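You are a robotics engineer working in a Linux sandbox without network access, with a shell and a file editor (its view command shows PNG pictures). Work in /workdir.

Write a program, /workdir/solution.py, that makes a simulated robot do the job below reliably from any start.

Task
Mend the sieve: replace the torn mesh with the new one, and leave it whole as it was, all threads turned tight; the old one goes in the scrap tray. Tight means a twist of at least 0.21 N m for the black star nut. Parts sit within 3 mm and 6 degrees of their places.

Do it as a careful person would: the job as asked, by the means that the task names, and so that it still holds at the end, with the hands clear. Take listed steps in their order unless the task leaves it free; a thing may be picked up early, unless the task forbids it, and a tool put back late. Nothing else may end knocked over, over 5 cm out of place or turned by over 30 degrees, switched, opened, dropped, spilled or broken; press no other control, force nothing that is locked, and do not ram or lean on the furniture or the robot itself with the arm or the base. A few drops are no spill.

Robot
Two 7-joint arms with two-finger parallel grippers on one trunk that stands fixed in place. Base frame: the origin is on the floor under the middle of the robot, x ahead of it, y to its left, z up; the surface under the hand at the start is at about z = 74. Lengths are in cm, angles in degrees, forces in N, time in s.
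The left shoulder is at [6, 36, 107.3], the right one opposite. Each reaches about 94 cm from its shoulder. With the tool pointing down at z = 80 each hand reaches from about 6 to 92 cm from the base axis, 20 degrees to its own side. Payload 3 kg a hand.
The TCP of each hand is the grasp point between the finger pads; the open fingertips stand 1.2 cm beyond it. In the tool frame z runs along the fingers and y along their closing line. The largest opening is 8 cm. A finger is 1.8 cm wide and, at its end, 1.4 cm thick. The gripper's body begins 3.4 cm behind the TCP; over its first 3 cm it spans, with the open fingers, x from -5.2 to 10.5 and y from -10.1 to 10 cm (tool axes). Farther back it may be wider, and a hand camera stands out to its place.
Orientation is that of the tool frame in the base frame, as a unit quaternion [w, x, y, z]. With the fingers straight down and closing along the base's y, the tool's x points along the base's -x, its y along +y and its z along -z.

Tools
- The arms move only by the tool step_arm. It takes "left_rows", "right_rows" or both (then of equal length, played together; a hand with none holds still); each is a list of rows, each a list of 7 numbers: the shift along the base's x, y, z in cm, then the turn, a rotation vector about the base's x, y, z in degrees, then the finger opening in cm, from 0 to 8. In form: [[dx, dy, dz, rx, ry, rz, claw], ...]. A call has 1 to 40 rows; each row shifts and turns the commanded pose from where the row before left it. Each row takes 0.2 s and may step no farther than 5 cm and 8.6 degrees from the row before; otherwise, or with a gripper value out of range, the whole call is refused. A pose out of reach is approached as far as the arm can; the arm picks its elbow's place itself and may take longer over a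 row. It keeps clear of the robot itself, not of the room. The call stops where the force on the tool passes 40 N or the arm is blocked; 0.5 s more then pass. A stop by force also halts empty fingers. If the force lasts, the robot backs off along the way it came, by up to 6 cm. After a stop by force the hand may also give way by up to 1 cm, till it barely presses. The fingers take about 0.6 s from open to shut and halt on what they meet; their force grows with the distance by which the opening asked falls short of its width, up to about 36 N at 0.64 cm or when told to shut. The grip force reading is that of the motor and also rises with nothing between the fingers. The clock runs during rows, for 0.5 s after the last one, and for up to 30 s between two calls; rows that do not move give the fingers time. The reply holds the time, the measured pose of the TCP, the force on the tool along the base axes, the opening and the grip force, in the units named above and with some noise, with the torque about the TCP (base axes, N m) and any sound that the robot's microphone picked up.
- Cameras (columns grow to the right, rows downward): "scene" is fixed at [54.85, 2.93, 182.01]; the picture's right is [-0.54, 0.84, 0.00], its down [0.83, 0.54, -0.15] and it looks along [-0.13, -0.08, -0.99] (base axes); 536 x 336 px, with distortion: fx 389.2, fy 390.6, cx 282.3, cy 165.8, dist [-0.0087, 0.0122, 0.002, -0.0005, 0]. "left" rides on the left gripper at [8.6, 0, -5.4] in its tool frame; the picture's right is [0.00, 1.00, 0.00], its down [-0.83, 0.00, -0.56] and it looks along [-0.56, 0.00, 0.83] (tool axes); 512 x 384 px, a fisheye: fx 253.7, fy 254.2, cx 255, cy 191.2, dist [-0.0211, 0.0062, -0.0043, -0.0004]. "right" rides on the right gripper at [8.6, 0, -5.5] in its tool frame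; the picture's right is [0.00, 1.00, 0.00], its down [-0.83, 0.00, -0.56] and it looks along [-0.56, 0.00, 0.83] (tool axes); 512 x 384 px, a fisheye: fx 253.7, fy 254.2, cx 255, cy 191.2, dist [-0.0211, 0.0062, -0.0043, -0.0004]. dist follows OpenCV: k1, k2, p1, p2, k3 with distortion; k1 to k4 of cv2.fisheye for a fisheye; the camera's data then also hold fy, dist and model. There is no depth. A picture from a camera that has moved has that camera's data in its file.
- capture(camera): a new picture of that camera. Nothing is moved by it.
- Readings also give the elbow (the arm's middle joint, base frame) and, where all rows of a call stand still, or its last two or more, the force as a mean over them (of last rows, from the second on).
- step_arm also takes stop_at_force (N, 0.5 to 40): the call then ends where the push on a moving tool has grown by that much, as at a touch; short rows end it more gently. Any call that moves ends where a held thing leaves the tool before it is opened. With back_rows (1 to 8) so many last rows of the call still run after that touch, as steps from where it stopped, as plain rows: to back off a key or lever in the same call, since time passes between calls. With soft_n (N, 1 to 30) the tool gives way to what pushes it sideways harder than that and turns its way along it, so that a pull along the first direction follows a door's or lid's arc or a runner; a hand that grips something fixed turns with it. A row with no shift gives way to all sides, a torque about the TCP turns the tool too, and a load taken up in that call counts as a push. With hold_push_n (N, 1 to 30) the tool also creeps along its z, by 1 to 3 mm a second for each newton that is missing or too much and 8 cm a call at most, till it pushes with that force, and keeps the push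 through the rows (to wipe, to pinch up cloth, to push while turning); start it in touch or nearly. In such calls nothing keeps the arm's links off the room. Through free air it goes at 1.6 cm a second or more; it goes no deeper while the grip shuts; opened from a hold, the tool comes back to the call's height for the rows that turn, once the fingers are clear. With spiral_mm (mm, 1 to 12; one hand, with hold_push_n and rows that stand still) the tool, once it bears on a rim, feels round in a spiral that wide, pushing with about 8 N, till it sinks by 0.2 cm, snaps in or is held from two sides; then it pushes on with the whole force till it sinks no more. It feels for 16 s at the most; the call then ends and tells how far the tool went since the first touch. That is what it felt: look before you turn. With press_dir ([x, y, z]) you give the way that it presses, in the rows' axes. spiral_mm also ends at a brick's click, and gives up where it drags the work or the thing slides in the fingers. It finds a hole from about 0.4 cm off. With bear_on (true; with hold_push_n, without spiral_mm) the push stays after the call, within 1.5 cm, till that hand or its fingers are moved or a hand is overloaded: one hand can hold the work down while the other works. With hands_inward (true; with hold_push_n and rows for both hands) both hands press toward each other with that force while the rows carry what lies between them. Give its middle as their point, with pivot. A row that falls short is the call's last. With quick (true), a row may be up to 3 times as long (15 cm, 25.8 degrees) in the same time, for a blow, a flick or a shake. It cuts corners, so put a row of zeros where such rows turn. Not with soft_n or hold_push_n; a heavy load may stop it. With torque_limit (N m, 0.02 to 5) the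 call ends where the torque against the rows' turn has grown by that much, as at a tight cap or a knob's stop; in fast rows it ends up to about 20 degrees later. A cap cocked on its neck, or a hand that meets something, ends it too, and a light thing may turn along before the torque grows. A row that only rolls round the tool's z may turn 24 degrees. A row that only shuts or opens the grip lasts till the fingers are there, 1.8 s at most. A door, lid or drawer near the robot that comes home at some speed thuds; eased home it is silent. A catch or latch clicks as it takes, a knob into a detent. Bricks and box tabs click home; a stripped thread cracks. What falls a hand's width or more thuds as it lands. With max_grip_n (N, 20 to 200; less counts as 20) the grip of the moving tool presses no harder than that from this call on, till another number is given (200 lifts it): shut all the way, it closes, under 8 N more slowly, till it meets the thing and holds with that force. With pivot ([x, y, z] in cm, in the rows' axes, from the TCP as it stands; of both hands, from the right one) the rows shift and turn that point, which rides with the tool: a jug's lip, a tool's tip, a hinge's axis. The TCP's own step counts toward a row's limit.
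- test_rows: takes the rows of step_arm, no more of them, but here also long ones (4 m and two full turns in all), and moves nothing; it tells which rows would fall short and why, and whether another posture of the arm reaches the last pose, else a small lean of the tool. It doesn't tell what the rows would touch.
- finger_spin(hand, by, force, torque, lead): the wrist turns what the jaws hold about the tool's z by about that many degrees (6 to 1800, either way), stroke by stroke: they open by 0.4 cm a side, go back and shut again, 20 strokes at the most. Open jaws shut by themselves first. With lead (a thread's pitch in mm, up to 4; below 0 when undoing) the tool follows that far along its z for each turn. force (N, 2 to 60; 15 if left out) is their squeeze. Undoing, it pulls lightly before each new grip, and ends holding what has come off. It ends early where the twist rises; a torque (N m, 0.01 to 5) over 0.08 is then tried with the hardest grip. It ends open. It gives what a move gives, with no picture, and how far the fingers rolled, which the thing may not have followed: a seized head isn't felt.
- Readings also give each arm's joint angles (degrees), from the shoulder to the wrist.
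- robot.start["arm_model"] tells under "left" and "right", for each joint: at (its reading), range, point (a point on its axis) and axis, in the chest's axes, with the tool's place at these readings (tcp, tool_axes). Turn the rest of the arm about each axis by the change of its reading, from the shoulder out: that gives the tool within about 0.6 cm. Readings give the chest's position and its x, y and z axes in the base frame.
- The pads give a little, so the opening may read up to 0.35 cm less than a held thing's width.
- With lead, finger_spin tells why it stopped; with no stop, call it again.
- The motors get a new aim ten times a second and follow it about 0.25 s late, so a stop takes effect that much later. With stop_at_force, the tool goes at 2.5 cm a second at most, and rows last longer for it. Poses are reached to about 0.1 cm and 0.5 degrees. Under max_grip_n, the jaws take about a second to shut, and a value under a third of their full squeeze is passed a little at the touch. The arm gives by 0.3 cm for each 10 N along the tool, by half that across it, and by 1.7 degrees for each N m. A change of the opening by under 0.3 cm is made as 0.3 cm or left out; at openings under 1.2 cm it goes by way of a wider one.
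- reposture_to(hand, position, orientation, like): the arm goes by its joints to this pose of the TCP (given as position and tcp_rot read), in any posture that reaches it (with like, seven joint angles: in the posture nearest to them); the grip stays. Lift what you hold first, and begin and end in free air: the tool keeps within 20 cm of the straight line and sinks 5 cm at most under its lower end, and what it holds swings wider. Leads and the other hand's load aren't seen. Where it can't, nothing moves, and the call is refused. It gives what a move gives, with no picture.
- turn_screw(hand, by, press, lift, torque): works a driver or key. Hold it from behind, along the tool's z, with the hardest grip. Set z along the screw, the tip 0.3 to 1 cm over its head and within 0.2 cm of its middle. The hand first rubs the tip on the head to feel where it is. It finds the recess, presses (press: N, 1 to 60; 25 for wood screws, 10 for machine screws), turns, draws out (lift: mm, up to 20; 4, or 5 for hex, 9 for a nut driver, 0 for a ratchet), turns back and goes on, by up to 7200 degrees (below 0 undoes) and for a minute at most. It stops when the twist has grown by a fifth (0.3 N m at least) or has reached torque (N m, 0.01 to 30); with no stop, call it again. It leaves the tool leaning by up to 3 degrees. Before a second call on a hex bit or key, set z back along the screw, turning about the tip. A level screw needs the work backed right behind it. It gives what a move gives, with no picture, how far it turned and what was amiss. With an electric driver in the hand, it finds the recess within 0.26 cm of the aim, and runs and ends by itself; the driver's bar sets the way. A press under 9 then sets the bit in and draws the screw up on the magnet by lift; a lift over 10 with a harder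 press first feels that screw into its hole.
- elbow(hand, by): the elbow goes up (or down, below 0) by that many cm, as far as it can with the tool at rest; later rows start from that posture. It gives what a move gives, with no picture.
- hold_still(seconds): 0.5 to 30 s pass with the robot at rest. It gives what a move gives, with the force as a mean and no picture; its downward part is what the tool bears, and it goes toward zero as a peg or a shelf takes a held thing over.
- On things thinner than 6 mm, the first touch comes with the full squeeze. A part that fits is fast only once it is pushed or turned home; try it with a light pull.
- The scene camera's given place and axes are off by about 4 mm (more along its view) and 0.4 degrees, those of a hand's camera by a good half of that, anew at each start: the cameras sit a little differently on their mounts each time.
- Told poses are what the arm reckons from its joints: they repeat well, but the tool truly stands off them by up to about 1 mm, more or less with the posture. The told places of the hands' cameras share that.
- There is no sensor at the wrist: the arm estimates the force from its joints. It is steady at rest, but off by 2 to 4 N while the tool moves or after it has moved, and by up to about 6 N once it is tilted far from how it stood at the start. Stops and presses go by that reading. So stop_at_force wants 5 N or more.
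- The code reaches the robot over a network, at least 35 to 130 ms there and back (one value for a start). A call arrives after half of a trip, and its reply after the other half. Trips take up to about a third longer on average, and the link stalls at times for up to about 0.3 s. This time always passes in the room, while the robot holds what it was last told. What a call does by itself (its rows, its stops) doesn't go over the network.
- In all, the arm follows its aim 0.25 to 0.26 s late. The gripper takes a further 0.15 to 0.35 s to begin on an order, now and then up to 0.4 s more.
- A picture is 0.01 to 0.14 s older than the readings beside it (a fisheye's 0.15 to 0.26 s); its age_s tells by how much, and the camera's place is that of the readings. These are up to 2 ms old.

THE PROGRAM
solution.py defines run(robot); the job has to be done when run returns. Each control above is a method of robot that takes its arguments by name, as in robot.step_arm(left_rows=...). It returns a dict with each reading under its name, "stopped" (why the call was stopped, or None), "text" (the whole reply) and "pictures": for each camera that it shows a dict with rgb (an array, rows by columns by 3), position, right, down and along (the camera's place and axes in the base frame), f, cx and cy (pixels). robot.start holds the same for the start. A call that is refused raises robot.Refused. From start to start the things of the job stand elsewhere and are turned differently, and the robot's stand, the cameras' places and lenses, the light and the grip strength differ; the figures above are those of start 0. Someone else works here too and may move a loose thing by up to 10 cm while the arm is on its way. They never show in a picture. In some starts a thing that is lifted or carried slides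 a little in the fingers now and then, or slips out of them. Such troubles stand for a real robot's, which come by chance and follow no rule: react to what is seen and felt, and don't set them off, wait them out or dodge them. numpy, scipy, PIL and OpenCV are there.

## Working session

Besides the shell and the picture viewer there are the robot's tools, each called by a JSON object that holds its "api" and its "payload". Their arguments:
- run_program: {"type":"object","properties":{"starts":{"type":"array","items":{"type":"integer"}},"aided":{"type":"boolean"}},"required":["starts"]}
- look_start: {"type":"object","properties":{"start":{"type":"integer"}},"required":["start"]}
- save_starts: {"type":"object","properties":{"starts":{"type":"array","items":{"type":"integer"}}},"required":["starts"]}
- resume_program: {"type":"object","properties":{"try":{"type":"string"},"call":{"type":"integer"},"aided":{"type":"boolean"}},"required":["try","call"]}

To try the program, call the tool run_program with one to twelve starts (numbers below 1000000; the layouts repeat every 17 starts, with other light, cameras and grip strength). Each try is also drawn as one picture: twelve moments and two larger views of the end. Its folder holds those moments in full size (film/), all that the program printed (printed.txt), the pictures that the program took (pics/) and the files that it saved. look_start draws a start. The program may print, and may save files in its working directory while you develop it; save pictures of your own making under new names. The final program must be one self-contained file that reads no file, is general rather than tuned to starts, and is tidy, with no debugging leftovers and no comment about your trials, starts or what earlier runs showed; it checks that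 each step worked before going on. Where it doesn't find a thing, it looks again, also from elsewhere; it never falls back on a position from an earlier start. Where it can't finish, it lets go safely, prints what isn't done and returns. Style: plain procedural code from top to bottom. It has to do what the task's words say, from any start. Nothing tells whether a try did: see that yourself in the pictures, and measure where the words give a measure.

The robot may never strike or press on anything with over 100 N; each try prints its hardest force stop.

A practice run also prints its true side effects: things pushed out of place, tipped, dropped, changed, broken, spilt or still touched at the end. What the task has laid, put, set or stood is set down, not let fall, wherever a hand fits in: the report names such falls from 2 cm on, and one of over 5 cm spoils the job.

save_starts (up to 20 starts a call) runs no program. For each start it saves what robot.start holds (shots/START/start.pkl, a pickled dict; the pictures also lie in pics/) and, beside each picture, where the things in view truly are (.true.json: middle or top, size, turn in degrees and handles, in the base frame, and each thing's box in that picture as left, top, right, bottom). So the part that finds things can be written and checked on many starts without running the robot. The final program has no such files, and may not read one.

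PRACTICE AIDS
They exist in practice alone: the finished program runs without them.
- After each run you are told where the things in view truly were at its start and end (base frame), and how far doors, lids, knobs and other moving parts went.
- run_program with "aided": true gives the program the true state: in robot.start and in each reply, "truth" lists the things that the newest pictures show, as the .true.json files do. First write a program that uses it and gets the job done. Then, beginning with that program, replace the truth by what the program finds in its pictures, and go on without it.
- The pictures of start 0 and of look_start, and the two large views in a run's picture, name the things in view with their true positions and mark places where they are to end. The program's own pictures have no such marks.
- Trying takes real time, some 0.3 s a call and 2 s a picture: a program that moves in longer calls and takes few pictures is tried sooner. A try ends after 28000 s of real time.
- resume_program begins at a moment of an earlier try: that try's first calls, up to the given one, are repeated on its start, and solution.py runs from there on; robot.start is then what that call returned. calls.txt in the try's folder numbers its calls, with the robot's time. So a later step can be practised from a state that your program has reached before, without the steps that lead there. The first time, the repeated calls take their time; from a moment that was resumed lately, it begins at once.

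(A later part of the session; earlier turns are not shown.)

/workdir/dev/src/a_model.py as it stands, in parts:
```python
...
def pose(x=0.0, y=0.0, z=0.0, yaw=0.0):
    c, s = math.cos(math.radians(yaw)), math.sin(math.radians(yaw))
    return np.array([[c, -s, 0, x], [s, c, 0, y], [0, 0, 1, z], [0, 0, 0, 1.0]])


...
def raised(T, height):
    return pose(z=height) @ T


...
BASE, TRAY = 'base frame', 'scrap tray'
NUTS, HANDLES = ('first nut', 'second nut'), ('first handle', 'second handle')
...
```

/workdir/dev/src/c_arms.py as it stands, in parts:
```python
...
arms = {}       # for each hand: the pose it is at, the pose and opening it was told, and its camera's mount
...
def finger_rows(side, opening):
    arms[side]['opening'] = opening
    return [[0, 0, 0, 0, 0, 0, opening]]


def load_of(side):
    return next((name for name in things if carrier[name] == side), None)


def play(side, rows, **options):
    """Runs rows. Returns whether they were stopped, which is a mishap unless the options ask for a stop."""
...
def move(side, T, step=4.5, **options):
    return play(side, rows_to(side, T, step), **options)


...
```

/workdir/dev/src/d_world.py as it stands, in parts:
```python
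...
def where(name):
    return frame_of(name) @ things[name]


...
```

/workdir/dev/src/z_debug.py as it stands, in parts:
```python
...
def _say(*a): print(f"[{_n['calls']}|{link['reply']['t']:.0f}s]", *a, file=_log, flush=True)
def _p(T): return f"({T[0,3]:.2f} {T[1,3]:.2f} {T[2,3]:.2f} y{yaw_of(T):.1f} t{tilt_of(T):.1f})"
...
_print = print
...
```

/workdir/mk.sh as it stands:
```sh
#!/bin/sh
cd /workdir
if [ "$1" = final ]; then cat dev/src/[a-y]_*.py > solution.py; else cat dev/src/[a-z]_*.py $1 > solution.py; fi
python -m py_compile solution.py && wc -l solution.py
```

{"api": "run_program", "payload": {"starts": [1,9,10,11,4,5,6,7], "aided": true}}

```text
start 1: the program ran to its end; ended at 999 s after 482 calls; force stops 0; side effects: none; picture: runs/037_start1/film.png
truly, at the start (base frame, cm): sieve base frame middle [58.6, 12.6, 78.6], turned -112.0 degrees; new mesh middle [64.6, 47.1, 76.4], turned -148.0 degrees; sieve clamp frame middle [58.6, 12.6, 78.9], turned -112.0 degrees; green sieve handle middle [62.9, 23.5, 81.3], turned 68.0 degrees; green sieve handle middle [54.2, 1.7, 81.3], turned -112.0 degrees; black star nut middle [62.3, 22.0, 82.1], turned -112.0 degrees; black star nut middle [54.8, 3.2, 82.1], turned -112.0 degrees; torn mesh middle [58.6, 12.6, 77.5], turned -112.0 degrees; scrap tray top [54.0, -16.6, 74.4], turned -100.0 degrees; scrap tray middle [54.0, -16.6, 75.7], turned -100.0 degrees; mesh board middle [57.7, 46.4, 75.1], turned -103.0 degrees
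truly, at the end (base frame, cm): sieve base frame middle [58.2, 12.1, 78.6], turned -110.0 degrees; new mesh middle [58.2, 12.1, 77.5], turned -109.0 degrees; sieve clamp frame middle [58.2, 12.0, 78.9], turned -110.0 degrees; green sieve handle middle [62.3, 23.2, 81.3], turned 70.0 degrees; green sieve handle middle [54.3, 1.0, 81.3], turned -109.0 degrees; black star nut middle [78.9, 33.1, 74.8], turned 166.0 degrees; black star nut middle [40.0, -5.9, 74.8], turned -168.0 degrees; torn mesh middle [54.1, -16.7, 75.9], turned -100.0 degrees; scrap tray top [54.0, -16.7, 74.4], turned -100.0 degrees; scrap tray middle [54.0, -16.7, 75.7], turned -100.0 degrees
[180] Trying again: the first handle slipped out of the fingers
[228] Trying again: the second handle slipped out of the fingers
[365] Trying again: the first handle needed another grip
[390] Trying again: the first handle needed another grip
[415] Trying again: the first handle needed another grip
[441] Trying again: the first handle needed another grip
HANDLES ARE ON

start 9: the program ran to its end; ended at 1047 s after 486 calls; force stops 0; side effects: none; picture: runs/037_start9/film.png
truly, at the start (base frame, cm): sieve base frame middle [62.6, 11.6, 78.6], turned -73.0 degrees; new mesh middle [59.7, 47.4, 76.4], turned -62.0 degrees; sieve clamp frame middle [62.6, 11.6, 78.9], turned -73.0 degrees; green sieve handle middle [59.1, 22.8, 81.3], turned 107.0 degrees; green sieve handle middle [66.1, 0.4, 81.3], turned -73.0 degrees; black star nut middle [59.6, 21.2, 82.1], turned -73.0 degrees; black star nut middle [65.6, 1.9, 82.1], turned -73.0 degrees; torn mesh middle [62.6, 11.6, 77.5], turned -73.0 degrees; scrap tray top [53.8, -20.6, 74.4], turned -99.0 degrees; scrap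 tray middle [53.8, -20.6, 75.7], turned -99.0 degrees; mesh board middle [60.2, 44.8, 75.1], turned -93.0 degrees
truly, at the end (base frame, cm): sieve base frame middle [62.8, 11.8, 78.6], turned -72.0 degrees; new mesh middle [62.8, 11.8, 77.5], turned -72.0 degrees; sieve clamp frame middle [62.8, 11.7, 78.9], turned -72.0 degrees; green sieve handle middle [59.3, 23.0, 81.3], turned 108.0 degrees; green sieve handle middle [66.4, 0.5, 81.3], turned -72.0 degrees; black star nut middle [47.1, -0.9, 74.8], turned 142.0 degrees; black star nut middle [45.0, 6.0, 74.8], turned -43.0 degrees; torn mesh middle [53.7, -20.8, 75.9], turned -99.0 degrees; scrap tray top [53.8, -20.6, 74.4], turned -99.0 degrees; scrap tray middle [53.8, -20.6, 75.7], turned -99.0 degrees
[174] Trying again: the first handle slipped out of the fingers
[222] Trying again: the second handle slipped out of the fingers
[379] Trying again: the first handle needed another grip
[428] Trying again: the second handle needed another grip
[453] Trying again: the second handle needed another grip
HANDLES ARE ON

start 10: the program ran to its end; ended at 1439 s after 597 calls; force stops 0; side effects: none; picture: runs/037_start10/film.png
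truly, at the start (base frame, cm): sieve base frame middle [47.6, 14.4, 78.6], turned -85.0 degrees; new mesh middle [54.4, 41.6, 76.4], turned 115.0 degrees; sieve clamp frame middle [47.6, 14.4, 78.9], turned -85.0 degrees; green sieve handle middle [46.6, 26.1, 81.3], turned 95.0 degrees; green sieve handle middle [48.6, 2.8, 81.3], turned -85.0 degrees; black star nut middle [46.8, 24.5, 82.1], turned -85.0 degrees; black star nut middle [48.4, 4.4, 82.1], turned -85.0 degrees; torn mesh middle [47.6, 14.4, 77.5], turned -85.0 degrees; scrap tray top [48.3, -15.6, 74.4], turned -113.0 degrees; scrap tray middle [48.3, -15.6, 75.7], turned -113.0 degrees; mesh board middle [52.4, 50.5, 75.1], turned -83.0 degrees
truly, at the end (base frame, cm): sieve base frame middle [47.4, 14.3, 78.6], turned -84.0 degrees; new mesh middle [47.4, 14.4, 77.5], turned 96.0 degrees; sieve clamp frame middle [47.3, 14.4, 78.9], turned -84.0 degrees; green sieve handle middle [46.1, 26.1, 81.3], turned 96.0 degrees; green sieve handle middle [48.7, 2.6, 81.3], turned -83.0 degrees; black star nut middle [66.7, 32.0, 74.8], turned -174.0 degrees; black star nut middle [73.1, 32.0, 74.8], turned 166.0 degrees; torn mesh middle [48.2, -15.7, 75.9], turned -113.0 degrees; scrap tray top [48.3, -15.6, 74.4], turned -113.0 degrees; scrap tray middle [48.3, -15.6, 75.7], turned -113.0 degrees
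[202] Trying again: the first handle slipped out of the fingers
[250] Trying again: the second handle slipped out of the fingers
[278] Trying again: the second handle slipped out of the fingers
[334] Trying again: the second handle is not where it was
[472] Trying again: the first handle needed another grip
[497] Trying again: the first handle needed another grip
[522] Trying again: the first handle needed another grip
[567] Trying again: the second handle needed another grip
HANDLES ARE ON

start 11: the program ran to its end; ended at 838 s after 447 calls; force stops 0; side effects: none; picture: runs/037_start11/film.png
truly, at the start (base frame, cm): sieve base frame middle [56.1, 18.3, 78.6], turned -69.0 degrees; new mesh middle [52.1, 58.6, 76.4], turned -161.0 degrees; sieve clamp frame middle [56.1, 18.3, 78.9], turned -69.0 degrees; green sieve handle middle [51.8, 29.2, 81.3], turned 111.0 degrees; green sieve handle middle [60.4, 7.4, 81.3], turned -69.0 degrees; black star nut middle [52.4, 27.7, 82.1], turned -69.0 degrees; black star nut middle [59.8, 8.9, 82.1], turned -69.0 degrees; torn mesh middle [56.1, 18.3, 77.5], turned -69.0 degrees; scrap tray top [52.3, -16.5, 74.4], turned -89.0 degrees; scrap tray middle [52.3, -16.5, 75.7], turned -89.0 degrees; mesh board middle [51.8, 52.7, 75.1], turned -84.0 degrees
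truly, at the end (base frame, cm): sieve base frame middle [55.9, 18.2, 78.6], turned -67.0 degrees; new mesh middle [55.8, 18.2, 77.5], turned 113.0 degrees; sieve clamp frame middle [55.9, 18.2, 78.9], turned -67.0 degrees; green sieve handle middle [51.2, 29.1, 81.3], turned 113.0 degrees; green sieve handle middle [60.5, 7.4, 81.3], turned -67.0 degrees; black star nut middle [38.9, 3.0, 74.8], turned -133.0 degrees; black star nut middle [36.0, -17.9, 74.8], turned -125.0 degrees; torn mesh middle [52.4, -16.7, 75.9], turned -89.0 degrees; scrap tray top [52.2, -16.7, 74.4], turned -89.0 degrees; scrap tray middle [52.2, -16.7, 75.7], turned -89.0 degrees
[187] Trying again: the first handle slipped out of the fingers
[227] Trying again: the second handle slipped out of the fingers
[398] Trying again: the second handle needed another grip
[426] Trying again: the second handle needed another grip
HANDLES ARE ON

start 4: the program ran to its end; ended at 676 s after 390 calls; force stops 0; side effects: none; picture: runs/037_start4/film.png
truly, at the start (base frame, cm): sieve base frame middle [54.4, 5.7, 78.6], turned -90.0 degrees; new mesh middle [50.0, 33.4, 76.4], turned -132.0 degrees; sieve clamp frame middle [54.4, 5.7, 78.9], turned -90.0 degrees; green sieve handle middle [54.4, 17.4, 81.3], turned 90.0 degrees; green sieve handle middle [54.3, -6.0, 81.3], turned -90.0 degrees; black star nut middle [54.4, 15.8, 82.1], turned -90.0 degrees; black star nut middle [54.3, -4.4, 82.1], turned -90.0 degrees; torn mesh middle [54.4, 5.7, 77.5], turned -90.0 degrees; scrap tray top [48.0, -21.5, 74.4], turned -85.0 degrees; mesh board middle [55.2, 40.3, 75.1], turned -86.0 degrees; scrap tray middle [48.0, -21.5, 75.7], turned -85.0 degrees
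truly, at the end (base frame, cm): sieve base frame middle [54.4, 5.9, 78.6], turned -89.0 degrees; new mesh middle [54.4, 5.9, 77.5], turned -89.0 degrees; sieve clamp frame middle [54.3, 5.9, 78.9], turned -89.0 degrees; green sieve handle middle [54.1, 17.7, 81.3], turned 91.0 degrees; green sieve handle middle [54.5, -5.9, 81.3], turned -89.0 degrees; torn mesh middle [48.2, -21.7, 75.9], turned -86.0 degrees; scrap tray top [48.0, -21.6, 74.4], turned -85.0 degrees; scrap tray middle [48.0, -21.6, 75.7], turned -85.0 degrees
[198] Trying again: the first handle slipped out of the fingers
[238] Trying again: the second handle slipped out of the fingers
HANDLES ARE ON

start 5: the program ran to its end; ended at 837 s after 446 calls; force stops 0; side effects: none; picture: runs/037_start5/film.png
truly, at the start (base frame, cm): sieve base frame middle [55.5, 15.3, 78.6], turned -68.0 degrees; new mesh middle [53.3, 44.3, 76.4], turned -89.0 degrees; sieve clamp frame middle [55.5, 15.3, 78.9], turned -68.0 degrees; green sieve handle middle [51.2, 26.2, 81.3], turned 112.0 degrees; green sieve handle middle [59.8, 4.4, 81.3], turned -68.0 degrees; black star nut middle [51.8, 24.7, 82.1], turned -68.0 degrees; black star nut middle [59.2, 5.9, 82.1], turned -68.0 degrees; torn mesh middle [55.5, 15.3, 77.5], turned -68.0 degrees; scrap tray top [62.5, -16.1, 74.4], turned -114.0 degrees; scrap tray middle [62.5, -16.1, 75.7], turned -114.0 degrees; mesh board middle [61.3, 46.6, 75.1], turned -94.0 degrees
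truly, at the end (base frame, cm): sieve base frame middle [55.5, 15.2, 78.6], turned -67.0 degrees; new mesh middle [55.5, 15.1, 77.5], turned -67.0 degrees; sieve clamp frame middle [55.5, 15.1, 78.9], turned -67.0 degrees; green sieve handle middle [50.8, 26.0, 81.3], turned 113.0 degrees; green sieve handle middle [60.1, 4.3, 81.3], turned -67.0 degrees; black star nut middle [46.9, -12.0, 74.8], turned -141.0 degrees; black star nut middle [45.0, -19.9, 74.8], turned -132.0 degrees; torn mesh middle [62.5, -16.0, 75.9], turned -114.0 degrees; scrap tray top [62.5, -16.2, 74.4], turned -114.0 degrees; scrap tray middle [62.5, -16.2, 75.7], turned -114.0 degrees; mesh board middle [61.3, 46.6, 75.1], turned -94.0 degrees
[185] Trying again: the first handle slipped out of the fingers
[227] Trying again: the second handle slipped out of the fingers
[399] Trying again: the second handle needed another grip
[425] Trying again: the second handle needed another grip
HANDLES ARE ON

start 6: the program ran to its end; ended at 771 s after 428 calls; force stops 0; side effects: none; picture: runs/037_start6/film.png
truly, at the start (base frame, cm): sieve base frame middle [56.4, 16.5, 78.6], turned -61.0 degrees; new mesh middle [54.3, 53.3, 76.4], turned -97.0 degrees; sieve clamp frame middle [56.4, 16.5, 78.9], turned -61.0 degrees; green sieve handle middle [50.9, 26.7, 81.3], turned 119.0 degrees; green sieve handle middle [62.0, 6.2, 81.3], turned -61.0 degrees; black star nut middle [51.6, 25.3, 82.1], turned -61.0 degrees; black star nut middle [61.3, 7.6, 82.1], turned -61.0 degrees; torn mesh middle [56.4, 16.5, 77.5], turned -61.0 degrees; scrap tray top [51.8, -12.0, 74.4], turned -89.0 degrees; scrap tray middle [51.8, -12.0, 75.7], turned -89.0 degrees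; mesh board middle [55.4, 51.9, 75.1], turned -93.0 degrees
truly, at the end (base frame, cm): sieve base frame middle [56.2, 16.4, 78.6], turned -61.0 degrees; new mesh middle [56.3, 16.4, 77.5], turned -61.0 degrees; sieve clamp frame middle [56.3, 16.4, 78.9], turned -61.0 degrees; green sieve handle middle [50.6, 26.8, 81.3], turned 116.0 degrees; green sieve handle middle [61.9, 6.1, 81.3], turned -61.0 degrees; black star nut middle [38.9, 6.1, 74.8], turned -163.0 degrees; black star nut middle [36.9, 0.0, 74.8], turned -76.0 degrees; torn mesh middle [51.8, -11.8, 75.9], turned -89.0 degrees; scrap tray top [51.8, -12.0, 74.4], turned -89.0 degrees; scrap tray middle [51.8, -12.0, 75.7], turned -89.0 degrees
[190] Trying again: the first handle slipped out of the fingers
[230] Trying again: the second handle slipped out of the fingers
[262] Trying again: stopped in row 8 (right hand): the held thing left the tool; the commanded pose is now the measured one
[263] While getting clear: the second handle slipped out of the fingers
HANDLES ARE ON

start 7: the program ran to its end; ended at 690 s after 380 calls; force stops 0; side effects: none; picture: runs/037_start7/film.png
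truly, at the start (base frame, cm): sieve base frame middle [59.8, 17.8, 78.6], turned -44.0 degrees; new mesh middle [63.7, 51.8, 76.4], turned 94.0 degrees; sieve clamp frame middle [59.8, 17.8, 78.9], turned -44.0 degrees; green sieve handle middle [51.3, 25.9, 81.3], turned 136.0 degrees; green sieve handle middle [68.3, 9.8, 81.3], turned -44.0 degrees; black star nut middle [52.5, 24.8, 82.1], turned -44.0 degrees; black star nut middle [67.1, 10.9, 82.1], turned -44.0 degrees; torn mesh middle [59.8, 17.8, 77.5], turned -44.0 degrees; scrap tray top [63.5, -16.0, 74.4], turned -103.0 degrees; scrap tray middle [63.5, -16.0, 75.7], turned -103.0 degrees; mesh board middle [59.2, 48.4, 75.1], turned -89.0 degrees
truly, at the end (base frame, cm): sieve base frame middle [59.7, 17.9, 78.6], turned -43.0 degrees; new mesh middle [59.7, 17.9, 77.5], turned 136.0 degrees; sieve clamp frame middle [59.7, 17.9, 78.9], turned -43.0 degrees; green sieve handle middle [51.1, 25.9, 81.3], turned 136.0 degrees; green sieve handle middle [68.2, 9.7, 81.3], turned -45.0 degrees; black star nut middle [47.0, 1.2, 74.8], turned -142.0 degrees; black star nut middle [48.0, -8.0, 74.8], turned -101.0 degrees; torn mesh middle [63.4, -16.1, 75.9], turned -103.0 degrees; scrap tray top [63.5, -16.0, 74.4], turned -103.0 degrees; scrap tray middle [63.5, -16.0, 75.7], turned -103.0 degrees; mesh board middle [59.2, 48.4, 75.1], turned -89.0 degrees
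[158] Trying again: the first handle slipped out of the fingers
[183] Trying again: the second handle slipped out of the fingers
[266] Trying again: the new mesh is not where it was
[349] Trying again: the second handle slipped out of the fingers
HANDLES ARE ON
```

```bash
cd /workdir && cp -r dev/src dev/src_037 && cat > dev/x7.py <<'E'
_rise = rise; _dropped = {}; _rng = []; _phase = ['']
def rise(side, more=0.0):
    name = load_of(side)
    if name in NUTS and not more and (name, _phase[0]) not in _dropped:
        if not _rng: _rng.append(np.random.default_rng(int(1000 * abs(where(BASE)[0, 3])) % 9973))
        _dropped[name, _phase[0]] = 1; g = _rng[0]
        if _phase[0] == 'put_on': h, a, r = g.uniform(5, 10), g.uniform(0, 6.3), 0.3
        else: h, a, r = g.uniform(2.2, 2.8), g.uniform(0, 6.3), g.uniform(0.5, 4)
        _say('DROP', name, round(h, 1), round(r, 1), _p(where(name)))
        move(side, raised(arms[side]['aim'], h), 1.5)
        move(side, pose(r * math.cos(a), r * math.sin(a)) @ arms[side]['aim'])
        play(side, finger_rows(side, 4.0) * 3)
        play(side, finger_rows(side, 0.0))
    return _rise(side, more)
class _Done(BaseException): pass
_att = attempt
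def attempt(step, *a):
    if step.__name__ == 'tighten' or a and a[0] not in NUTS: return
    _phase[0] = 'put_on' if step.__name__ == 'put_on' else 'off'
    r = _att(step, *a)
    if (step.__name__, *a) == ('put_on', 'second nut'): raise _Done
    return r
_run2 = run
def run(robot):
    try: _run2(robot)
    except _Done: _print('NUTS ARE ON')
E
./mk.sh dev/x7.py
```

```text
1737 solution.py
```

{"api": "run_program", "payload": {"starts": [0,2,3,8,12,13,14,15], "aided": true}}

```text
start 0: the program ran to its end; ended at 206 s after 103 calls; force stops 0; side effects: none; picture: runs/038_start0/film.png
truly, at the start (base frame, cm): sieve base frame middle [64.5, 6.7, 78.6], turned -91.0 degrees; new mesh middle [51.5, 35.4, 76.4], turned -163.0 degrees; sieve clamp frame middle [64.5, 6.7, 78.9], turned -91.0 degrees; green sieve handle middle [64.8, 18.4, 81.3], turned 89.0 degrees; green sieve handle middle [64.3, -5.0, 81.3], turned -91.0 degrees; black star nut middle [64.8, 16.8, 82.1], turned -91.0 degrees; black star nut middle [64.3, -3.4, 82.1], turned -91.0 degrees; torn mesh middle [64.5, 6.7, 77.5], turned -91.0 degrees; scrap tray top [48.0, -24.1, 74.4], turned -89.0 degrees; scrap tray middle [48.0, -24.1, 75.7], turned -89.0 degrees; mesh board middle [54.9, 46.5, 75.1], turned -74.0 degrees
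truly, at the end (base frame, cm): sieve base frame middle [64.6, 6.6, 78.6], turned -90.0 degrees; new mesh middle [51.5, 35.4, 76.4], turned -163.0 degrees; sieve clamp frame middle [64.6, 6.6, 78.9], turned -90.0 degrees; green sieve handle middle [64.6, 18.4, 81.3], turned 89.0 degrees; green sieve handle middle [64.6, -5.1, 81.3], turned -90.0 degrees; black star nut middle [68.4, 7.4, 77.7], turned -176.0 degrees; black star nut middle [64.6, -3.5, 82.1], turned -90.0 degrees; torn mesh middle [64.6, 6.6, 77.5], turned -90.0 degrees; scrap tray top [48.0, -24.1, 74.4], turned -89.0 degrees
[86] Trying again: the first nut slipped out of the fingers
[100] Stopped, as the first nut lies where it cannot be gripped. Not done: put the first nut aside; undo the second nut; put the second nut aside; take the first handle off; take the second handle off; take the clamp frame off; put the torn mesh in the scrap tray; put the new mesh on; put the clamp frame on; put the first handle on; put the second handle on; put the first nut on; tighten the first nut; put the second nut on; tighten the second nut

start 2: the program ran to its end; ended at 977 s after 416 calls; force stops 0; side effects: none; picture: runs/038_start2/film.png
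truly, at the start (base frame, cm): sieve base frame middle [62.9, 16.9, 78.6], turned -93.0 degrees; new mesh middle [63.8, 43.0, 76.4], turned -10.0 degrees; sieve clamp frame middle [62.9, 16.9, 78.9], turned -93.0 degrees; green sieve handle middle [63.6, 28.5, 81.3], turned 87.0 degrees; green sieve handle middle [62.3, 5.2, 81.3], turned -93.0 degrees; black star nut middle [63.5, 26.9, 82.1], turned -93.0 degrees; black star nut middle [62.3, 6.8, 82.1], turned -93.0 degrees; torn mesh middle [62.9, 16.9, 77.5], turned -93.0 degrees; scrap tray top [63.1, -18.0, 74.4], turned -121.0 degrees; scrap tray middle [63.1, -18.0, 75.7], turned -121.0 degrees; mesh board middle [62.3, 52.8, 75.1], turned -104.0 degrees
truly, at the end (base frame, cm): sieve base frame middle [62.9, 17.0, 78.6], turned -92.0 degrees; new mesh middle [63.8, 43.0, 76.4], turned -10.0 degrees; sieve clamp frame middle [62.9, 17.0, 78.9], turned -93.0 degrees; green sieve handle middle [63.5, 28.8, 81.4], turned 88.0 degrees; green sieve handle middle [62.4, 5.2, 81.3], turned -91.0 degrees; black star nut middle [45.9, -8.0, 74.8], turned -112.0 degrees; black star nut middle [58.7, 13.2, 77.1], turned 81.0 degrees; torn mesh middle [62.9, 17.1, 77.5], turned -93.0 degrees; scrap tray top [63.1, -18.0, 74.4], turned -121.0 degrees
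[84] Trying again: the first nut slipped out of the fingers
[193] Trying again: the second nut slipped out of the fingers
[209] Trying again: the second nut is not where it was
[224] Trying again: the second nut is not where it was
[239] Trying again: the second nut is not where it was
[295] Trying again: the second nut is not where it was
[351] Trying again: the second nut is not where it was
[414] Stopped, as the second nut cannot be found. Not done: put the second nut aside; take the first handle off; take the second handle off; take the clamp frame off; put the torn mesh in the scrap tray; put the new mesh on; put the clamp frame on; put the first handle on; put the second handle on; put the first nut on; tighten the first nut; put the second nut on; tighten the second nut

start 3: the program ran to its end; ended at 363 s after 148 calls; force stops 0; side effects: none; picture: runs/038_start3/film.png
truly, at the start (base frame, cm): sieve base frame middle [62.5, 15.4, 78.6], turned -63.0 degrees; new mesh middle [59.7, 51.1, 76.4], turned -148.0 degrees; sieve clamp frame middle [62.5, 15.4, 78.9], turned -63.0 degrees; green sieve handle middle [57.1, 25.8, 81.3], turned 117.0 degrees; green sieve handle middle [67.9, 5.0, 81.3], turned -63.0 degrees; black star nut middle [57.8, 24.4, 82.1], turned -63.0 degrees; black star nut middle [67.1, 6.5, 82.1], turned -63.0 degrees; torn mesh middle [62.5, 15.4, 77.5], turned -63.0 degrees; scrap tray top [59.7, -17.8, 74.4], turned -70.0 degrees; scrap tray middle [59.7, -17.8, 75.7], turned -70.0 degrees; mesh board middle [63.9, 52.9, 75.1], turned -82.0 degrees
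truly, at the end (base frame, cm): sieve base frame middle [62.6, 15.4, 78.6], turned -62.0 degrees; new mesh middle [59.7, 51.1, 76.4], turned -148.0 degrees; sieve clamp frame middle [62.6, 15.4, 78.9], turned -62.0 degrees; green sieve handle middle [57.1, 25.9, 81.3], turned 118.0 degrees; green sieve handle middle [68.0, 5.1, 81.3], turned -62.0 degrees; black star nut middle [57.1, 26.9, 82.6], turned -158.0 degrees; black star nut middle [67.2, 6.5, 82.1], turned -62.0 degrees; torn mesh middle [62.5, 15.4, 77.5], turned -62.0 degrees; scrap tray top [59.7, -17.8, 74.4], turned -70.0 degrees
[94] Trying again: the first nut slipped out of the fingers
[146] Stopped, as the first nut cannot be found. Not done: undo the first nut; put the first nut aside; undo the second nut; put the second nut aside; take the first handle off; take the second handle off; take the clamp frame off; put the torn mesh in the scrap tray; put the new mesh on; put the clamp frame on; put the first handle on; put the second handle on; put the first nut on; tighten the first nut; put the second nut on; tighten the second nut

start 8: the program ran to its end; ended at 1106 s after 520 calls; force stops 0; side effects: none; picture: runs/038_start8/film.png
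truly, at the start (base frame, cm): sieve base frame middle [66.5, 13.2, 78.6], turned -110.0 degrees; new mesh middle [65.7, 48.9, 76.4], turned 173.0 degrees; sieve clamp frame middle [66.5, 13.2, 78.9], turned -110.0 degrees; green sieve handle middle [70.5, 24.2, 81.3], turned 70.0 degrees; green sieve handle middle [62.5, 2.2, 81.3], turned -110.0 degrees; black star nut middle [70.0, 22.7, 82.1], turned -110.0 degrees; black star nut middle [63.0, 3.7, 82.1], turned -110.0 degrees; torn mesh middle [66.5, 13.2, 77.5], turned -110.0 degrees; scrap tray top [65.0, -17.8, 74.4], turned -90.0 degrees; scrap tray middle [65.0, -17.8, 75.7], turned -90.0 degrees; mesh board middle [60.5, 46.6, 75.1], turned -93.0 degrees
truly, at the end (base frame, cm): sieve base frame middle [66.3, 13.0, 78.6], turned -108.0 degrees; new mesh middle [65.7, 48.9, 76.4], turned 173.0 degrees; sieve clamp frame middle [66.3, 13.0, 78.9], turned -109.0 degrees; green sieve handle middle [70.1, 24.1, 81.4], turned 71.0 degrees; green sieve handle middle [62.5, 1.8, 81.3], turned -108.0 degrees; black star nut middle [69.4, 22.5, 82.8], turned -46.0 degrees; black star nut middle [63.1, 3.4, 82.8], turned -41.0 degrees; torn mesh middle [66.2, 13.0, 77.5], turned -108.0 degrees; scrap tray top [65.0, -17.8, 74.4], turned -90.0 degrees; scrap tray middle [65.0, -17.8, 75.7], turned -90.0 degrees
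[81] Trying again: the first nut slipped out of the fingers
[196] Trying again: the second nut slipped out of the fingers
[251] Trying again: the first nut is not where it was
[288] Trying again: the first nut slipped out of the fingers
[293] Trying again: stopped in row 2 (right hand): the arm was blocked (forearm on something outside); the commanded pose is now the measured one
[295] Trying again: stopped in row 2 (right hand): the arm was blocked (forearm on something outside); the commanded pose is now the measured one
[297] Trying again: stopped in row 3 (right hand): the arm was blocked; the commanded pose is now the measured one
[330] Trying again: the first nut needed another grip
[398] Trying again: the first nut needed another grip
[439] Trying again: the first nut needed another grip
[480] Trying again: the second nut slipped out of the fingers
NUTS ARE ON

start 12: the program ran to its end; ended at 518 s after 242 calls; force stops 0; side effects: none; picture: runs/038_start12/film.png
truly, at the start (base frame, cm): sieve base frame middle [54.9, 13.3, 78.6], turned -75.0 degrees; new mesh middle [55.6, 44.1, 76.4], turned -67.0 degrees; sieve clamp frame middle [54.9, 13.3, 78.9], turned -75.0 degrees; green sieve handle middle [52.0, 24.6, 81.3], turned 105.0 degrees; green sieve handle middle [57.9, 1.9, 81.3], turned -75.0 degrees; black star nut middle [52.4, 23.0, 82.1], turned -75.0 degrees; black star nut middle [57.5, 3.5, 82.1], turned -75.0 degrees; torn mesh middle [54.9, 13.3, 77.5], turned -75.0 degrees; scrap tray top [60.9, -20.0, 74.4], turned -86.0 degrees; scrap tray middle [60.9, -20.0, 75.7], turned -86.0 degrees
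truly, at the end (base frame, cm): sieve base frame middle [54.9, 13.2, 78.6], turned -76.0 degrees; new mesh middle [55.6, 44.1, 76.4], turned -67.0 degrees; sieve clamp frame middle [55.0, 13.3, 78.9], turned -76.0 degrees; green sieve handle middle [52.0, 24.7, 81.4], turned 105.0 degrees; green sieve handle middle [57.9, 1.8, 81.3], turned -76.0 degrees; black star nut middle [44.9, -15.0, 74.8], turned -137.0 degrees; black star nut middle [52.5, 17.1, 77.1], turned -37.0 degrees; torn mesh middle [54.9, 13.4, 77.5], turned -76.0 degrees; scrap tray top [60.9, -20.0, 74.4], turned -86.0 degrees
[96] Trying again: the first nut slipped out of the fingers
[182] Trying again: the second nut slipped out of the fingers
[240] Stopped, as the second nut cannot be found. Not done: undo the second nut; put the second nut aside; take the first handle off; take the second handle off; take the clamp frame off; put the torn mesh in the scrap tray; put the new mesh on; put the clamp frame on; put the first handle on; put the second handle on; put the first nut on; tighten the first nut; put the second nut on; tighten the second nut

start 13: the program ran to its end; ended at 537 s after 241 calls; force stops 0; side effects: none; picture: runs/038_start13/film.png
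truly, at the start (base frame, cm): sieve base frame middle [68.4, 10.5, 78.6], turned -133.0 degrees; new mesh middle [68.6, 38.3, 76.4], turned -3.0 degrees; sieve clamp frame middle [68.4, 10.5, 78.9], turned -133.0 degrees; green sieve handle middle [76.3, 19.1, 81.3], turned 47.0 degrees; green sieve handle middle [60.4, 1.9, 81.3], turned -133.0 degrees; black star nut middle [75.2, 17.9, 82.1], turned -133.0 degrees; black star nut middle [61.5, 3.1, 82.1], turned -133.0 degrees; torn mesh middle [68.4, 10.5, 77.5], turned -133.0 degrees; scrap tray top [62.6, -19.6, 74.4], turned -98.0 degrees; scrap tray middle [62.6, -19.6, 75.7], turned -98.0 degrees; mesh board middle [70.9, 45.6, 75.1], turned -110.0 degrees
truly, at the end (base frame, cm): sieve base frame middle [68.4, 10.4, 78.6], turned -132.0 degrees; new mesh middle [68.6, 38.3, 76.4], turned -3.0 degrees; sieve clamp frame middle [68.4, 10.5, 78.9], turned -132.0 degrees; green sieve handle middle [76.4, 19.1, 81.4], turned 48.0 degrees; green sieve handle middle [60.5, 1.7, 81.3], turned -132.0 degrees; black star nut middle [54.2, 26.0, 74.8], turned -9.0 degrees; black star nut middle [70.5, 9.0, 77.1], turned 92.0 degrees; torn mesh middle [68.4, 10.5, 77.5], turned -132.0 degrees; scrap tray top [62.6, -19.6, 74.4], turned -98.0 degrees
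[76] Trying again: the first nut slipped out of the fingers
[175] Trying again: the second nut slipped out of the fingers
[238] Stopped, as the second nut cannot be found. Not done: undo the second nut; put the second nut aside; take the first handle off; take the second handle off; take the clamp frame off; put the torn mesh in the scrap tray; put the new mesh on; put the clamp frame on; put the first handle on; put the second handle on; put the first nut on; tighten the first nut; put the second nut on; tighten the second nut

start 14: the program ran to its end; ended at 287 s after 113 calls; force stops 0; side effects: none; picture: runs/038_start14/film.png
truly, at the start (base frame, cm): sieve base frame middle [70.2, 5.0, 78.6], turned -128.0 degrees; new mesh middle [58.0, 32.9, 76.4], turned -52.0 degrees; sieve clamp frame middle [70.2, 5.0, 78.9], turned -128.0 degrees; green sieve handle middle [77.5, 14.2, 81.3], turned 52.0 degrees; green sieve handle middle [63.0, -4.2, 81.3], turned -128.0 degrees; black star nut middle [76.5, 13.0, 82.1], turned -128.0 degrees; black star nut middle [64.0, -2.9, 82.1], turned -128.0 degrees; torn mesh middle [70.2, 5.0, 77.5], turned -128.0 degrees; scrap tray top [62.7, -23.2, 74.4], turned -89.0 degrees; scrap tray middle [62.7, -23.2, 75.7], turned -89.0 degrees; mesh board middle [59.4, 36.6, 75.1], turned -87.0 degrees
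truly, at the end (base frame, cm): sieve base frame middle [70.2, 4.9, 78.6], turned -128.0 degrees; new mesh middle [58.0, 32.9, 76.4], turned -52.0 degrees; sieve clamp frame middle [70.2, 4.9, 78.9], turned -128.0 degrees; green sieve handle middle [77.5, 14.2, 81.3], turned 52.0 degrees; green sieve handle middle [63.0, -4.3, 81.3], turned -128.0 degrees; black star nut middle [70.8, 0.0, 77.7], turned -154.0 degrees; black star nut middle [64.0, -3.0, 82.1], turned -128.0 degrees; torn mesh middle [70.2, 4.9, 77.5], turned -128.0 degrees; scrap tray top [62.7, -23.2, 74.4], turned -89.0 degrees
[74] Trying again: the first nut slipped out of the fingers
[110] Stopped, as the first nut cannot be found. Not done: undo the first nut; put the first nut aside; undo the second nut; put the second nut aside; take the first handle off; take the second handle off; take the clamp frame off; put the torn mesh in the scrap tray; put the new mesh on; put the clamp frame on; put the first handle on; put the second handle on; put the first nut on; tighten the first nut; put the second nut on; tighten the second nut

start 15: the program ran to its end; ended at 292 s after 125 calls; force stops 0; side effects: none; picture: runs/038_start15/film.png
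truly, at the start (base frame, cm): sieve base frame middle [61.7, 15.3, 78.6], turned -64.0 degrees; new mesh middle [72.6, 46.5, 76.4], turned 61.0 degrees; sieve clamp frame middle [61.7, 15.3, 78.9], turned -64.0 degrees; green sieve handle middle [56.6, 25.8, 81.3], turned 116.0 degrees; green sieve handle middle [66.8, 4.8, 81.3], turned -64.0 degrees; black star nut middle [57.3, 24.4, 82.1], turned -64.0 degrees; black star nut middle [66.1, 6.2, 82.1], turned -64.0 degrees; torn mesh middle [61.7, 15.3, 77.5], turned -64.0 degrees; scrap tray top [63.7, -13.5, 74.4], turned -94.0 degrees; scrap tray middle [63.7, -13.5, 75.7], turned -94.0 degrees
truly, at the end (base frame, cm): sieve base frame middle [61.9, 15.3, 78.6], turned -64.0 degrees; new mesh middle [72.6, 46.5, 76.4], turned 61.0 degrees; sieve clamp frame middle [61.9, 15.3, 78.9], turned -64.0 degrees; green sieve handle middle [56.7, 25.9, 81.3], turned 116.0 degrees; green sieve handle middle [67.0, 4.8, 81.3], turned -64.0 degrees; black star nut middle [62.6, 9.5, 77.1], turned 19.0 degrees; black star nut middle [66.3, 6.2, 82.1], turned -64.0 degrees; torn mesh middle [61.9, 15.2, 77.5], turned -64.0 degrees; scrap tray top [63.7, -13.5, 74.4], turned -94.0 degrees
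[96] Trying again: the first nut slipped out of the fingers
[122] Stopped, as the first nut lies where it cannot be gripped. Not done: put the first nut aside; undo the second nut; put the second nut aside; take the first handle off; take the second handle off; take the clamp frame off; put the torn mesh in the scrap tray; put the new mesh on; put the clamp frame on; put the first handle on; put the second handle on; put the first nut on; tighten the first nut; put the second nut on; tighten the second nut
```

```bash
cd /workdir; for d in runs/0*_start*; do if [ -f $d/log.txt ] && grep -q STEP $d/log.txt && ! grep -q DROP $d/log.txt; then n=$(grep -c STEP $d/log.txt); echo "${d#runs/} steps $n $(awk '/STEP/{s=$3" "$4" "$5} /slipped|left the tool|lost/{printf "[%s] ", s}' $d/log.txt)"; fi; done | awk '{printf "%s; ", $0}' | fold -w 220; echo; grep -n 'STEP take_off first nut' -A14 runs/028_start10/log.txt | cut -c1-170
```

```text
014_start1 steps 9 [take_off second handle] [take_off second handle] ; 014_start13 steps 9 ; 014_start14 steps 9 ; 014_start5 steps 9 ; 015_start16 steps 5 ; 015_start2 steps 11 ; 015_start3 steps 10 [put_on new mesh] [p
ut_on new mesh] ; 015_start4 steps 9 ; 015_start7 steps 10 ; 015_start8 steps 12 ; 017_start10 steps 5 ; 017_start11 steps 8 [take_off clamp frame] [take_off clamp frame] ; 017_start16 steps 13 ; 017_start2 steps 18 ; 01
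7_start3 steps 16 [scrap torn mesh] [scrap torn mesh] [put_on new mesh] [put_on new mesh] ; 017_start4 steps 18 ; 017_start6 steps 14 [put_on clamp frame] [put_on clamp frame] ; 017_start9 steps 16 [put_on new mesh] [put
_on new mesh] ; 019_start1 steps 18 [put_on new mesh] [put_on new mesh] ; 019_start10 steps 11 ; 019_start11 steps 16 [put_on clamp frame] [put_on clamp frame] ; 019_start12 steps 18 ; 019_start16 steps 18 ; 019_start3 s
teps 18 [put_on clamp frame] [put_on clamp frame] ; 019_start6 steps 18 [put_on new mesh] [put_on new mesh] [tighten second nut] [tighten second nut] ; 019_start9 steps 18 [put_on clamp frame] [put_on clamp frame] ; 020_
start1 steps 18 ; 020_start10 steps 3 [take_off first nut] [take_off first nut] ; 020_start11 steps 18 ; 020_start13 steps 1 ; 020_start2 steps 18 ; 020_start5 steps 18 [put_on clamp frame] [put_on clamp frame] ; 020_sta
rt6 steps 18 ; 020_start8 steps 18 ; 024_start2 steps 5 ; 027_start10 steps 1 ; 028_start10 steps 1 ; 030_start13 steps 1 ; 031_start13 steps 1 ; 032_start9 steps 1 ; 033_start1003 steps 18 ; 033_start1004 steps 18 ; 033
_start1005 steps 7 [take_off second handle] [take_off second handle] ; 033_start1006 steps 18 ; 033_start1007 steps 18 ; 033_start1008 steps 18 [put_on second handle] [put_on second handle] ; 033_start1009 steps 18 ; 033
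_start1010 steps 12 ; 033_start1011 steps 18 ; 034_start1005 steps 18 ; 034_start1010 steps 18 ; 
1:[0|163s] STEP take_off first nut
2-[1|164s]   step l n1 [47.17, 26.27, 93.0] aim (47.24 26.32 93.00 y-104.9 t0.0) F[0.2, 1.3, -0.5] w2.85 j3 -0.4  
3-[2|165s]   step l n1 [47.17, 26.29, 93.02] aim (47.24 26.32 93.00 y-104.9 t0.0) F[0.5, 1.3, -0.4] w2.85 j3 -0.4  
4-[3|165s]   search left first nut [0.5, 0.43, 0.26, 0.0, 0.27, 0.24, 0.28, 0.0, 0.0, 0.0] 0.43 (43.03 10.21 79.94 y17.4 t2.6)
5-[3|165s]   search left first nut [0.0, 0.0, 0.0, 0.31, 0.0, 0.32, 0.0, 0.4, 0.0, 0.0, 0.0, 0.2, 0.0, 0.0, 0.0, 0.0, 0.0, 0.0, 0.21, 0.13, 0.0, 0.24, 0.0, 0.2] 0.16 (44.
6-[3|165s]   toppled left first nut [0.37, 0.35, 0.29, 0.26, 0.25, 0.25] 0.25 (40.63 24.87 75.89 y-86.9 t87.9)
7-[4|174s]   step l n15 [44.09, 23.37, 97.0] aim (44.16 23.33 97.00 y13.1 t0.0) F[-0.2, 0.7, -0.4] w2.85 j3 15.1  
8-[5|175s]   step l n1 [44.06, 23.32, 97.03] aim (44.16 23.33 97.00 y13.1 t0.0) F[-0.6, 1.1, 0.1] w2.85 j3 15.2  
9-[6|175s]   search left first nut [0.0, 0.0, 0.0, 0.43, 0.31, 0.0, 0.0, 0.0, 0.0, 0.0] 0.43 (63.35 27.88 82.01 y15.1 t1.4)
10-[6|175s]   search left first nut [0.0, 0.28, 0.25, 0.0, 0.24, 0.19, 0.0, 0.28, 0.0, 0.21, 0.02, 0.0, 0.02, 0.02, 0.02, 0.25, 0.02, 0.16, 0.21, 0.0, 0.0, 0.03, 0.0, 0.0
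11-[6|175s]   toppled left first nut [0.78, 0.71, 0.68, 0.53, 0.51, 0.5] 0.5 (43.59 20.45 77.29 y2.6 t92.4)
12-[7|184s]   step l n8 [41.85, 22.36, 88.05] aim (42.02 22.39 88.00 y-51.0 t0.0) F[0.1, 0.3, 0.6] w2.85 j3 9.3  
13-[8|184s]   step l n1 [41.97, 22.35, 88.09] aim (42.02 22.39 88.00 y-51.0 t0.0) F[0.3, 0.1, -0.9] w2.85 j3 9.3  
14-[9|184s]   see first nut [0.0] (43.59 20.45 77.29 y2.6 t92.4) err [  0.89  -1.98 -10.14] y-10.4 truetilt 0 FAILED
15-[10|186s]   step l n2 [41.92, 22.35, 93.01] aim (42.02 22.39 93.00 y-51.0 t0.0) F[0.7, -0.2, -0.7] w2.85 j3 8.8  
```

```bash
cd /workdir && for s in 0 3 14 15; do echo == $s; awk '/DROP/{p=1} p' runs/038_start$s/log.txt | grep -v '  step \|  repo ' | sed 's/np.float64//g; s/\[\([0-9.]*, \)\{6,\}[0-9.]*\]/[..]/' | cut -c1-200 | head -32; done
```

```text
== 0
[82|159s] DROP first nut 2.3 1.0 (64.79 16.68 82.99 y29.6 t0.1)
[86|164s] !! Trying again: the first nut slipped out of the fingers
[91|168s]   search left first nut [..] 0.0 (71.72 6.75 80.00 y59.7 t0.0)
[91|168s]   search left first nut [..] 0.0 (71.54 7.08 80.70 y29.7 t15.0)
[91|168s]   toppled left first nut [0.93, 0.55, 0.54, 0.53, 0.53, 0.53] 0.55 (68.91 7.25 76.71 y88.7 t86.1)
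[100|186s]   both first nut [(0.52, 0.67), (0.38, 0.52), (0.37, 0.48), (0.37, 0.44)] (68.47 8.26 77.63 y90.9 t90.0) err [ 0.13  0.07 -0.07] y26.9 truetilt 90 
[100|186s]   see base frame [0.79] (64.64 6.63 74.00 y90.3 t0.0) err [0.04 0.03 0.  ] y0.3 truetilt 0 
[100|186s] STEP take_off first nut
[100|186s] !! Stopped, as the first nut lies where it cannot be gripped. Not done: put the first nut aside; undo the second nut; put the second nut aside; take the first handle off; take the second ha
[103|206s] END {'first nut': 2459, 'second nut': 0} [ 0.18 -0.16 -0.36 -0.07  0.08  0.02]
== 3
[90|175s] DROP first nut 2.3 3.6 (57.85 24.36 82.98 y25.9 t0.1)
[94|180s] !! Trying again: the first nut slipped out of the fingers
[99|184s]   search left first nut [..] 0.33 (56.66 27.48 81.90 y59.4 t1.9)
[99|184s]   search left first nut [..] 0.49 (56.97 26.90 82.55 y67.9 t30.1)
[99|184s]   toppled left first nut [0.56, 0.55, 0.36, 0.3, 0.29, 0.28] 0.28 (39.11 23.41 75.78 y177.8 t108.9)
[108|205s]   both first nut [(0.19, 0.25), (0.02, 0.39), (0.31, 0.03), (0.31, 0.01)] (56.75 26.66 82.65 y67.5 t38.8) err [-0.43  0.26  0.67] y-14.5 truetilt 81 FAILED
[111|220s]   search left first nut [..] 0.0 (70.43 4.33 77.80 y55.9 t0.0)
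[111|220s]   search left first nut [..] 0.75 (60.41 29.83 75.00 y57.8 t29.3)
[111|220s]   toppled left first nut [0.5, 0.45, 0.4, 0.32, 0.31, 0.3] 0.5 (53.09 26.34 75.68 y118.6 t94.2)
[117|237s]   both first nut [(0.04, 0.45), (0.01, 0.36), (0.01, 0.36), (0.21, 0.08)] (55.76 28.84 75.83 y-54.8 t108.4) err [-1.78  2.56 -7.03] y-16.8 truetilt 81 FAILED
[121|254s]   search None first nut [..] 0.56 (56.82 27.54 81.99 y25.7 t0.9)
[121|254s]   search None first nut [..] 0.58 (56.72 27.82 82.03 y26.9 t15.0)
[121|254s]   toppled None first nut [0.66, 0.65, 0.64, 0.63, 0.58, 0.57] 0.58 (56.86 27.37 84.55 y28.1 t178.9)
[128|273s]   both first nut [(0.44, 0.17), (0.06, 0.38), (0.33, 0.03), (0.21, 0.1)] (56.74 27.77 82.45 y24.8 t37.2) err [-0.19  0.42  0.48] y2.8 truetilt 81 FAILED
[131|290s]   search left first nut [..] 0.03 (39.40 20.82 74.70 y56.6 t1.3)
[131|290s]   search left first nut [..] 0.4 (56.83 27.19 81.84 y69.4 t14.2)
[131|290s]   toppled left first nut [0.62, 0.48, 0.48, 0.41, 0.38, 0.36] 0.23 (40.05 13.35 75.59 y-54.7 t91.3)
[134|305s]   search left first nut [..] 0.6 (56.85 27.61 82.41 y54.5 t2.8)
[134|305s]   search left first nut [..] 0.7 (57.60 25.78 81.24 y57.2 t30.8)
[134|305s]   toppled left first nut [0.55, 0.45, 0.43, 0.37, 0.36, 0.31] 0.3 (57.67 29.58 75.86 y32.2 t86.2)
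[140|322s]   both first nut [(0.0, 0.96), (0.0, 0.62), (0.07, 0.17), (0.21, 0.0)] (53.03 27.97 75.81 y122.7 t124.4) err [-3.72  0.51 -7.25] y-19.3 truetilt 81 FAILED
[143|334s]   search left first nut [..] 0.43 (57.55 26.40 82.06 y60.3 t1.7)
[143|334s]   search left first nut [..] 0.4 (57.78 25.83 82.76 y75.4 t12.9)
[143|334s]   toppled left first nut [0.73, 0.7, 0.5, 0.5, 0.41, 0.38] 0.24 (62.87 22.12 77.33 y25.3 t90.7)
[146|350s]   search left first nut [..] 0.09 (39.23 17.83 74.55 y60.5 t0.3)
[146|350s]   search left first nut [..] 0.32 (55.69 19.45 76.49 y42.7 t16.2)
[146|350s]   toppled left first nut [0.62, 0.53, 0.48, 0.37, 0.34, 0.33] 0.39 (39.06 18.36 75.66 y-179.6 t109.3)
[146|350s] !! Stopped, as the first nut cannot be found. Not done: undo the first nut; put the first nut aside; undo the second nut; put the second nut aside; take the first handle off; take the secon
[148|363s] END {'first nut': 2460, 'second nut': 0} [ 0.18  0.15  0.01 -0.16  0.04  0.01]
== 14
[70|140s] DROP first nut 2.3 1.5 (76.33 12.67 82.99 y-17.8 t0.1)
[74|145s] !! Trying again: the first nut slipped out of the fingers
[79|149s]   search left first nut [..] 0.13 (67.93 17.08 80.08 y19.1 t1.0)
[79|149s]   search left first nut [..] 0.12 (67.87 17.26 80.60 y17.5 t15.2)
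[79|149s]   toppled left first nut [0.56, 0.52, 0.45, 0.44, 0.44, 0.43] 0.31 (64.93 14.31 75.72 y143.3 t94.6)
[82|160s]   search left first nut [..] 0.45 (70.65 -0.01 76.14 y-0.8 t0.5)
[82|160s]   search left first nut [..] 0.18 (70.08 11.77 79.27 y-22.5 t29.6)
[82|160s]   toppled left first nut [0.88, 0.81, 0.76, 0.76, 0.6, 0.58] 0.48 (65.73 4.56 77.35 y-36.7 t88.8)
[85|172s]   search None first nut [..] 0.55 (71.66 1.22 77.80 y11.7 t0.7)
[85|172s]   search None first nut [..] 0.55 (72.12 1.26 79.77 y12.5 t15.4)
[85|172s]   toppled None first nut [0.7, 0.66, 0.64, 0.59, 0.58, 0.57] 0.65 (70.93 1.13 77.40 y-120.4 t91.3)
[92|191s]   both first nut [(0.39, 0.59), (0.39, 0.55), (0.3, 0.62), (0.61, 0.3)] (71.80 1.02 77.39 y-131.3 t112.8) err [ 1.48  1.59 -0.62] y22.7 truetilt 90 FAILED
[95|207s]   search left first nut [..] 0.0 (61.46 -5.82 76.20 y-3.1 t0.0)
[95|207s]   search left first nut [..] 0.46 (66.84 6.52 76.29 y13.9 t31.3)
[95|207s]   toppled left first nut [0.72, 0.64, 0.54, 0.49, 0.47, 0.47] 0.4 (41.18 7.36 76.04 y-89.6 t91.2)
[98|223s]   search left first nut [..] 0.42 (76.59 18.49 77.80 y13.3 t0.6)
[98|223s]   search left first nut [..] 0.44 (75.90 19.58 79.91 y-0.8 t13.7)
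[98|223s]   toppled left first nut [0.69, 0.63, 0.57, 0.56, 0.55, 0.55] 0.45 (66.03 28.28 76.34 y-59.3 t91.5)
[101|237s]   search left first nut [..] 0.31 (57.63 40.14 76.58 y-18.4 t0.8)
[101|237s]   search left first nut [..] 0.42 (71.16 12.13 78.95 y16.3 t15.5)
[101|237s]   toppled left first nut [0.81, 0.68, 0.66, 0.64, 0.54, 0.49] 0.43 (65.72 5.43 77.55 y-31.7 t93.4)
[104|252s]   search left first nut [..] 0.5 (70.72 -0.31 76.49 y-6.5 t0.4)
[104|252s]   search left first nut [..] 0.27 (65.66 5.55 75.02 y14.4 t30.0)
[104|252s]   toppled left first nut [0.83, 0.8, 0.7, 0.65, 0.63, 0.56] 0.56 (70.43 -0.59 77.34 y-119.7 t92.2)
[110|268s]   both first nut [(0.36, 0.76), (0.67, 0.42), (0.76, 0.32), (0.61, 0.35)] (62.70 2.91 78.63 y-123.1 t85.0) err [-0.83  6.55 -3.4 ] y4.9 truetilt 0 FAILED
[110|268s] !! Stopped, as the first nut cannot be found. Not done: undo the first nut; put the first nut aside; undo the second nut; put the second nut aside; take the first handle off; take the secon
[113|287s] END {'first nut': 2450, 'second nut': 0} [-0.04 -0.08 -0.24 -0.02  0.07  0.05]
== 15
[92|183s] DROP first nut 2.4 3.4 (57.44 24.21 82.93 y58.2 t0.1)
[96|188s] !! Trying again: the first nut slipped out of the fingers
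[103|196s]   search left first nut [..] 0.26 (62.66 9.40 76.23 y76.3 t1.2)
[103|196s]   search left first nut [..] 0.25 (62.18 9.68 76.73 y60.7 t14.3)
[103|196s]   toppled left first nut [0.66, 0.59, 0.56, 0.53, 0.52, 0.52] 0.44 (39.06 27.61 75.68 y-179.8 t111.0)
[106|209s]   search left first nut [..] 0.18 (62.67 9.52 76.32 y81.2 t1.2)
[106|209s]   search left first nut [..] 0.42 (59.18 9.65 80.29 y85.4 t30.3)
[106|209s]   toppled left first nut [0.53, 0.51, 0.46, 0.46, 0.45, 0.44] 0.46 (61.66 10.91 77.37 y89.3 t85.8)
[109|220s]   search None first nut [..] 0.13 (37.19 -11.96 74.68 y104.6 t1.8)
[109|220s]   search None first nut [..] 0.18 (56.24 18.51 81.03 y74.7 t15.8)
[109|220s]   toppled None first nut [0.59, 0.55, 0.53, 0.52, 0.5, 0.49] 0.35 (38.55 -10.45 75.66 y148.0 t95.8)
[113|238s]   search left first nut [..] 0.06 (39.55 10.83 74.43 y87.0 t0.5)
[113|238s]   search left first nut [..] 0.0 False
[113|238s]   toppled left first nut [0.6, 0.59, 0.49, 0.46, 0.46, 0.39] 0.34 (39.10 15.71 75.64 y-179.1 t107.8)
[116|255s]   search left first nut [..] 0.52 (62.73 9.28 76.26 y86.5 t2.3)
[116|255s]   search left first nut [..] 0.37 (61.92 10.82 77.21 y74.7 t13.4)
[116|255s]   toppled left first nut [0.65, 0.65, 0.64, 0.64, 0.64, 0.64] 0.46 (62.86 8.82 77.98 y-87.9 t178.3)
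[122|272s]   both first nut [(0.76, 0.86), (0.76, 0.86), (0.76, 0.86), (0.76, 0.86)] (62.55 9.52 76.31 y-41.2 t0.2) err [-0.05  0.02  0.01] y-0.2 truetilt 0 
[122|272s]   see base frame [0.71] (61.81 15.27 73.99 y116.4 t0.0) err [-0.1  -0.03 -0.01] y0.4 truetilt 0 
[122|272s] STEP take_off first nut
[122|272s] !! Stopped, as the first nut lies where it cannot be gripped. Not done: put the first nut aside; undo the second nut; put the second nut aside; take the first handle off; take the second ha
[125|292s] END {'first nut': 2460, 'second nut': 0} [0.12 0.1  0.04 0.11 0.15 0.09]
```

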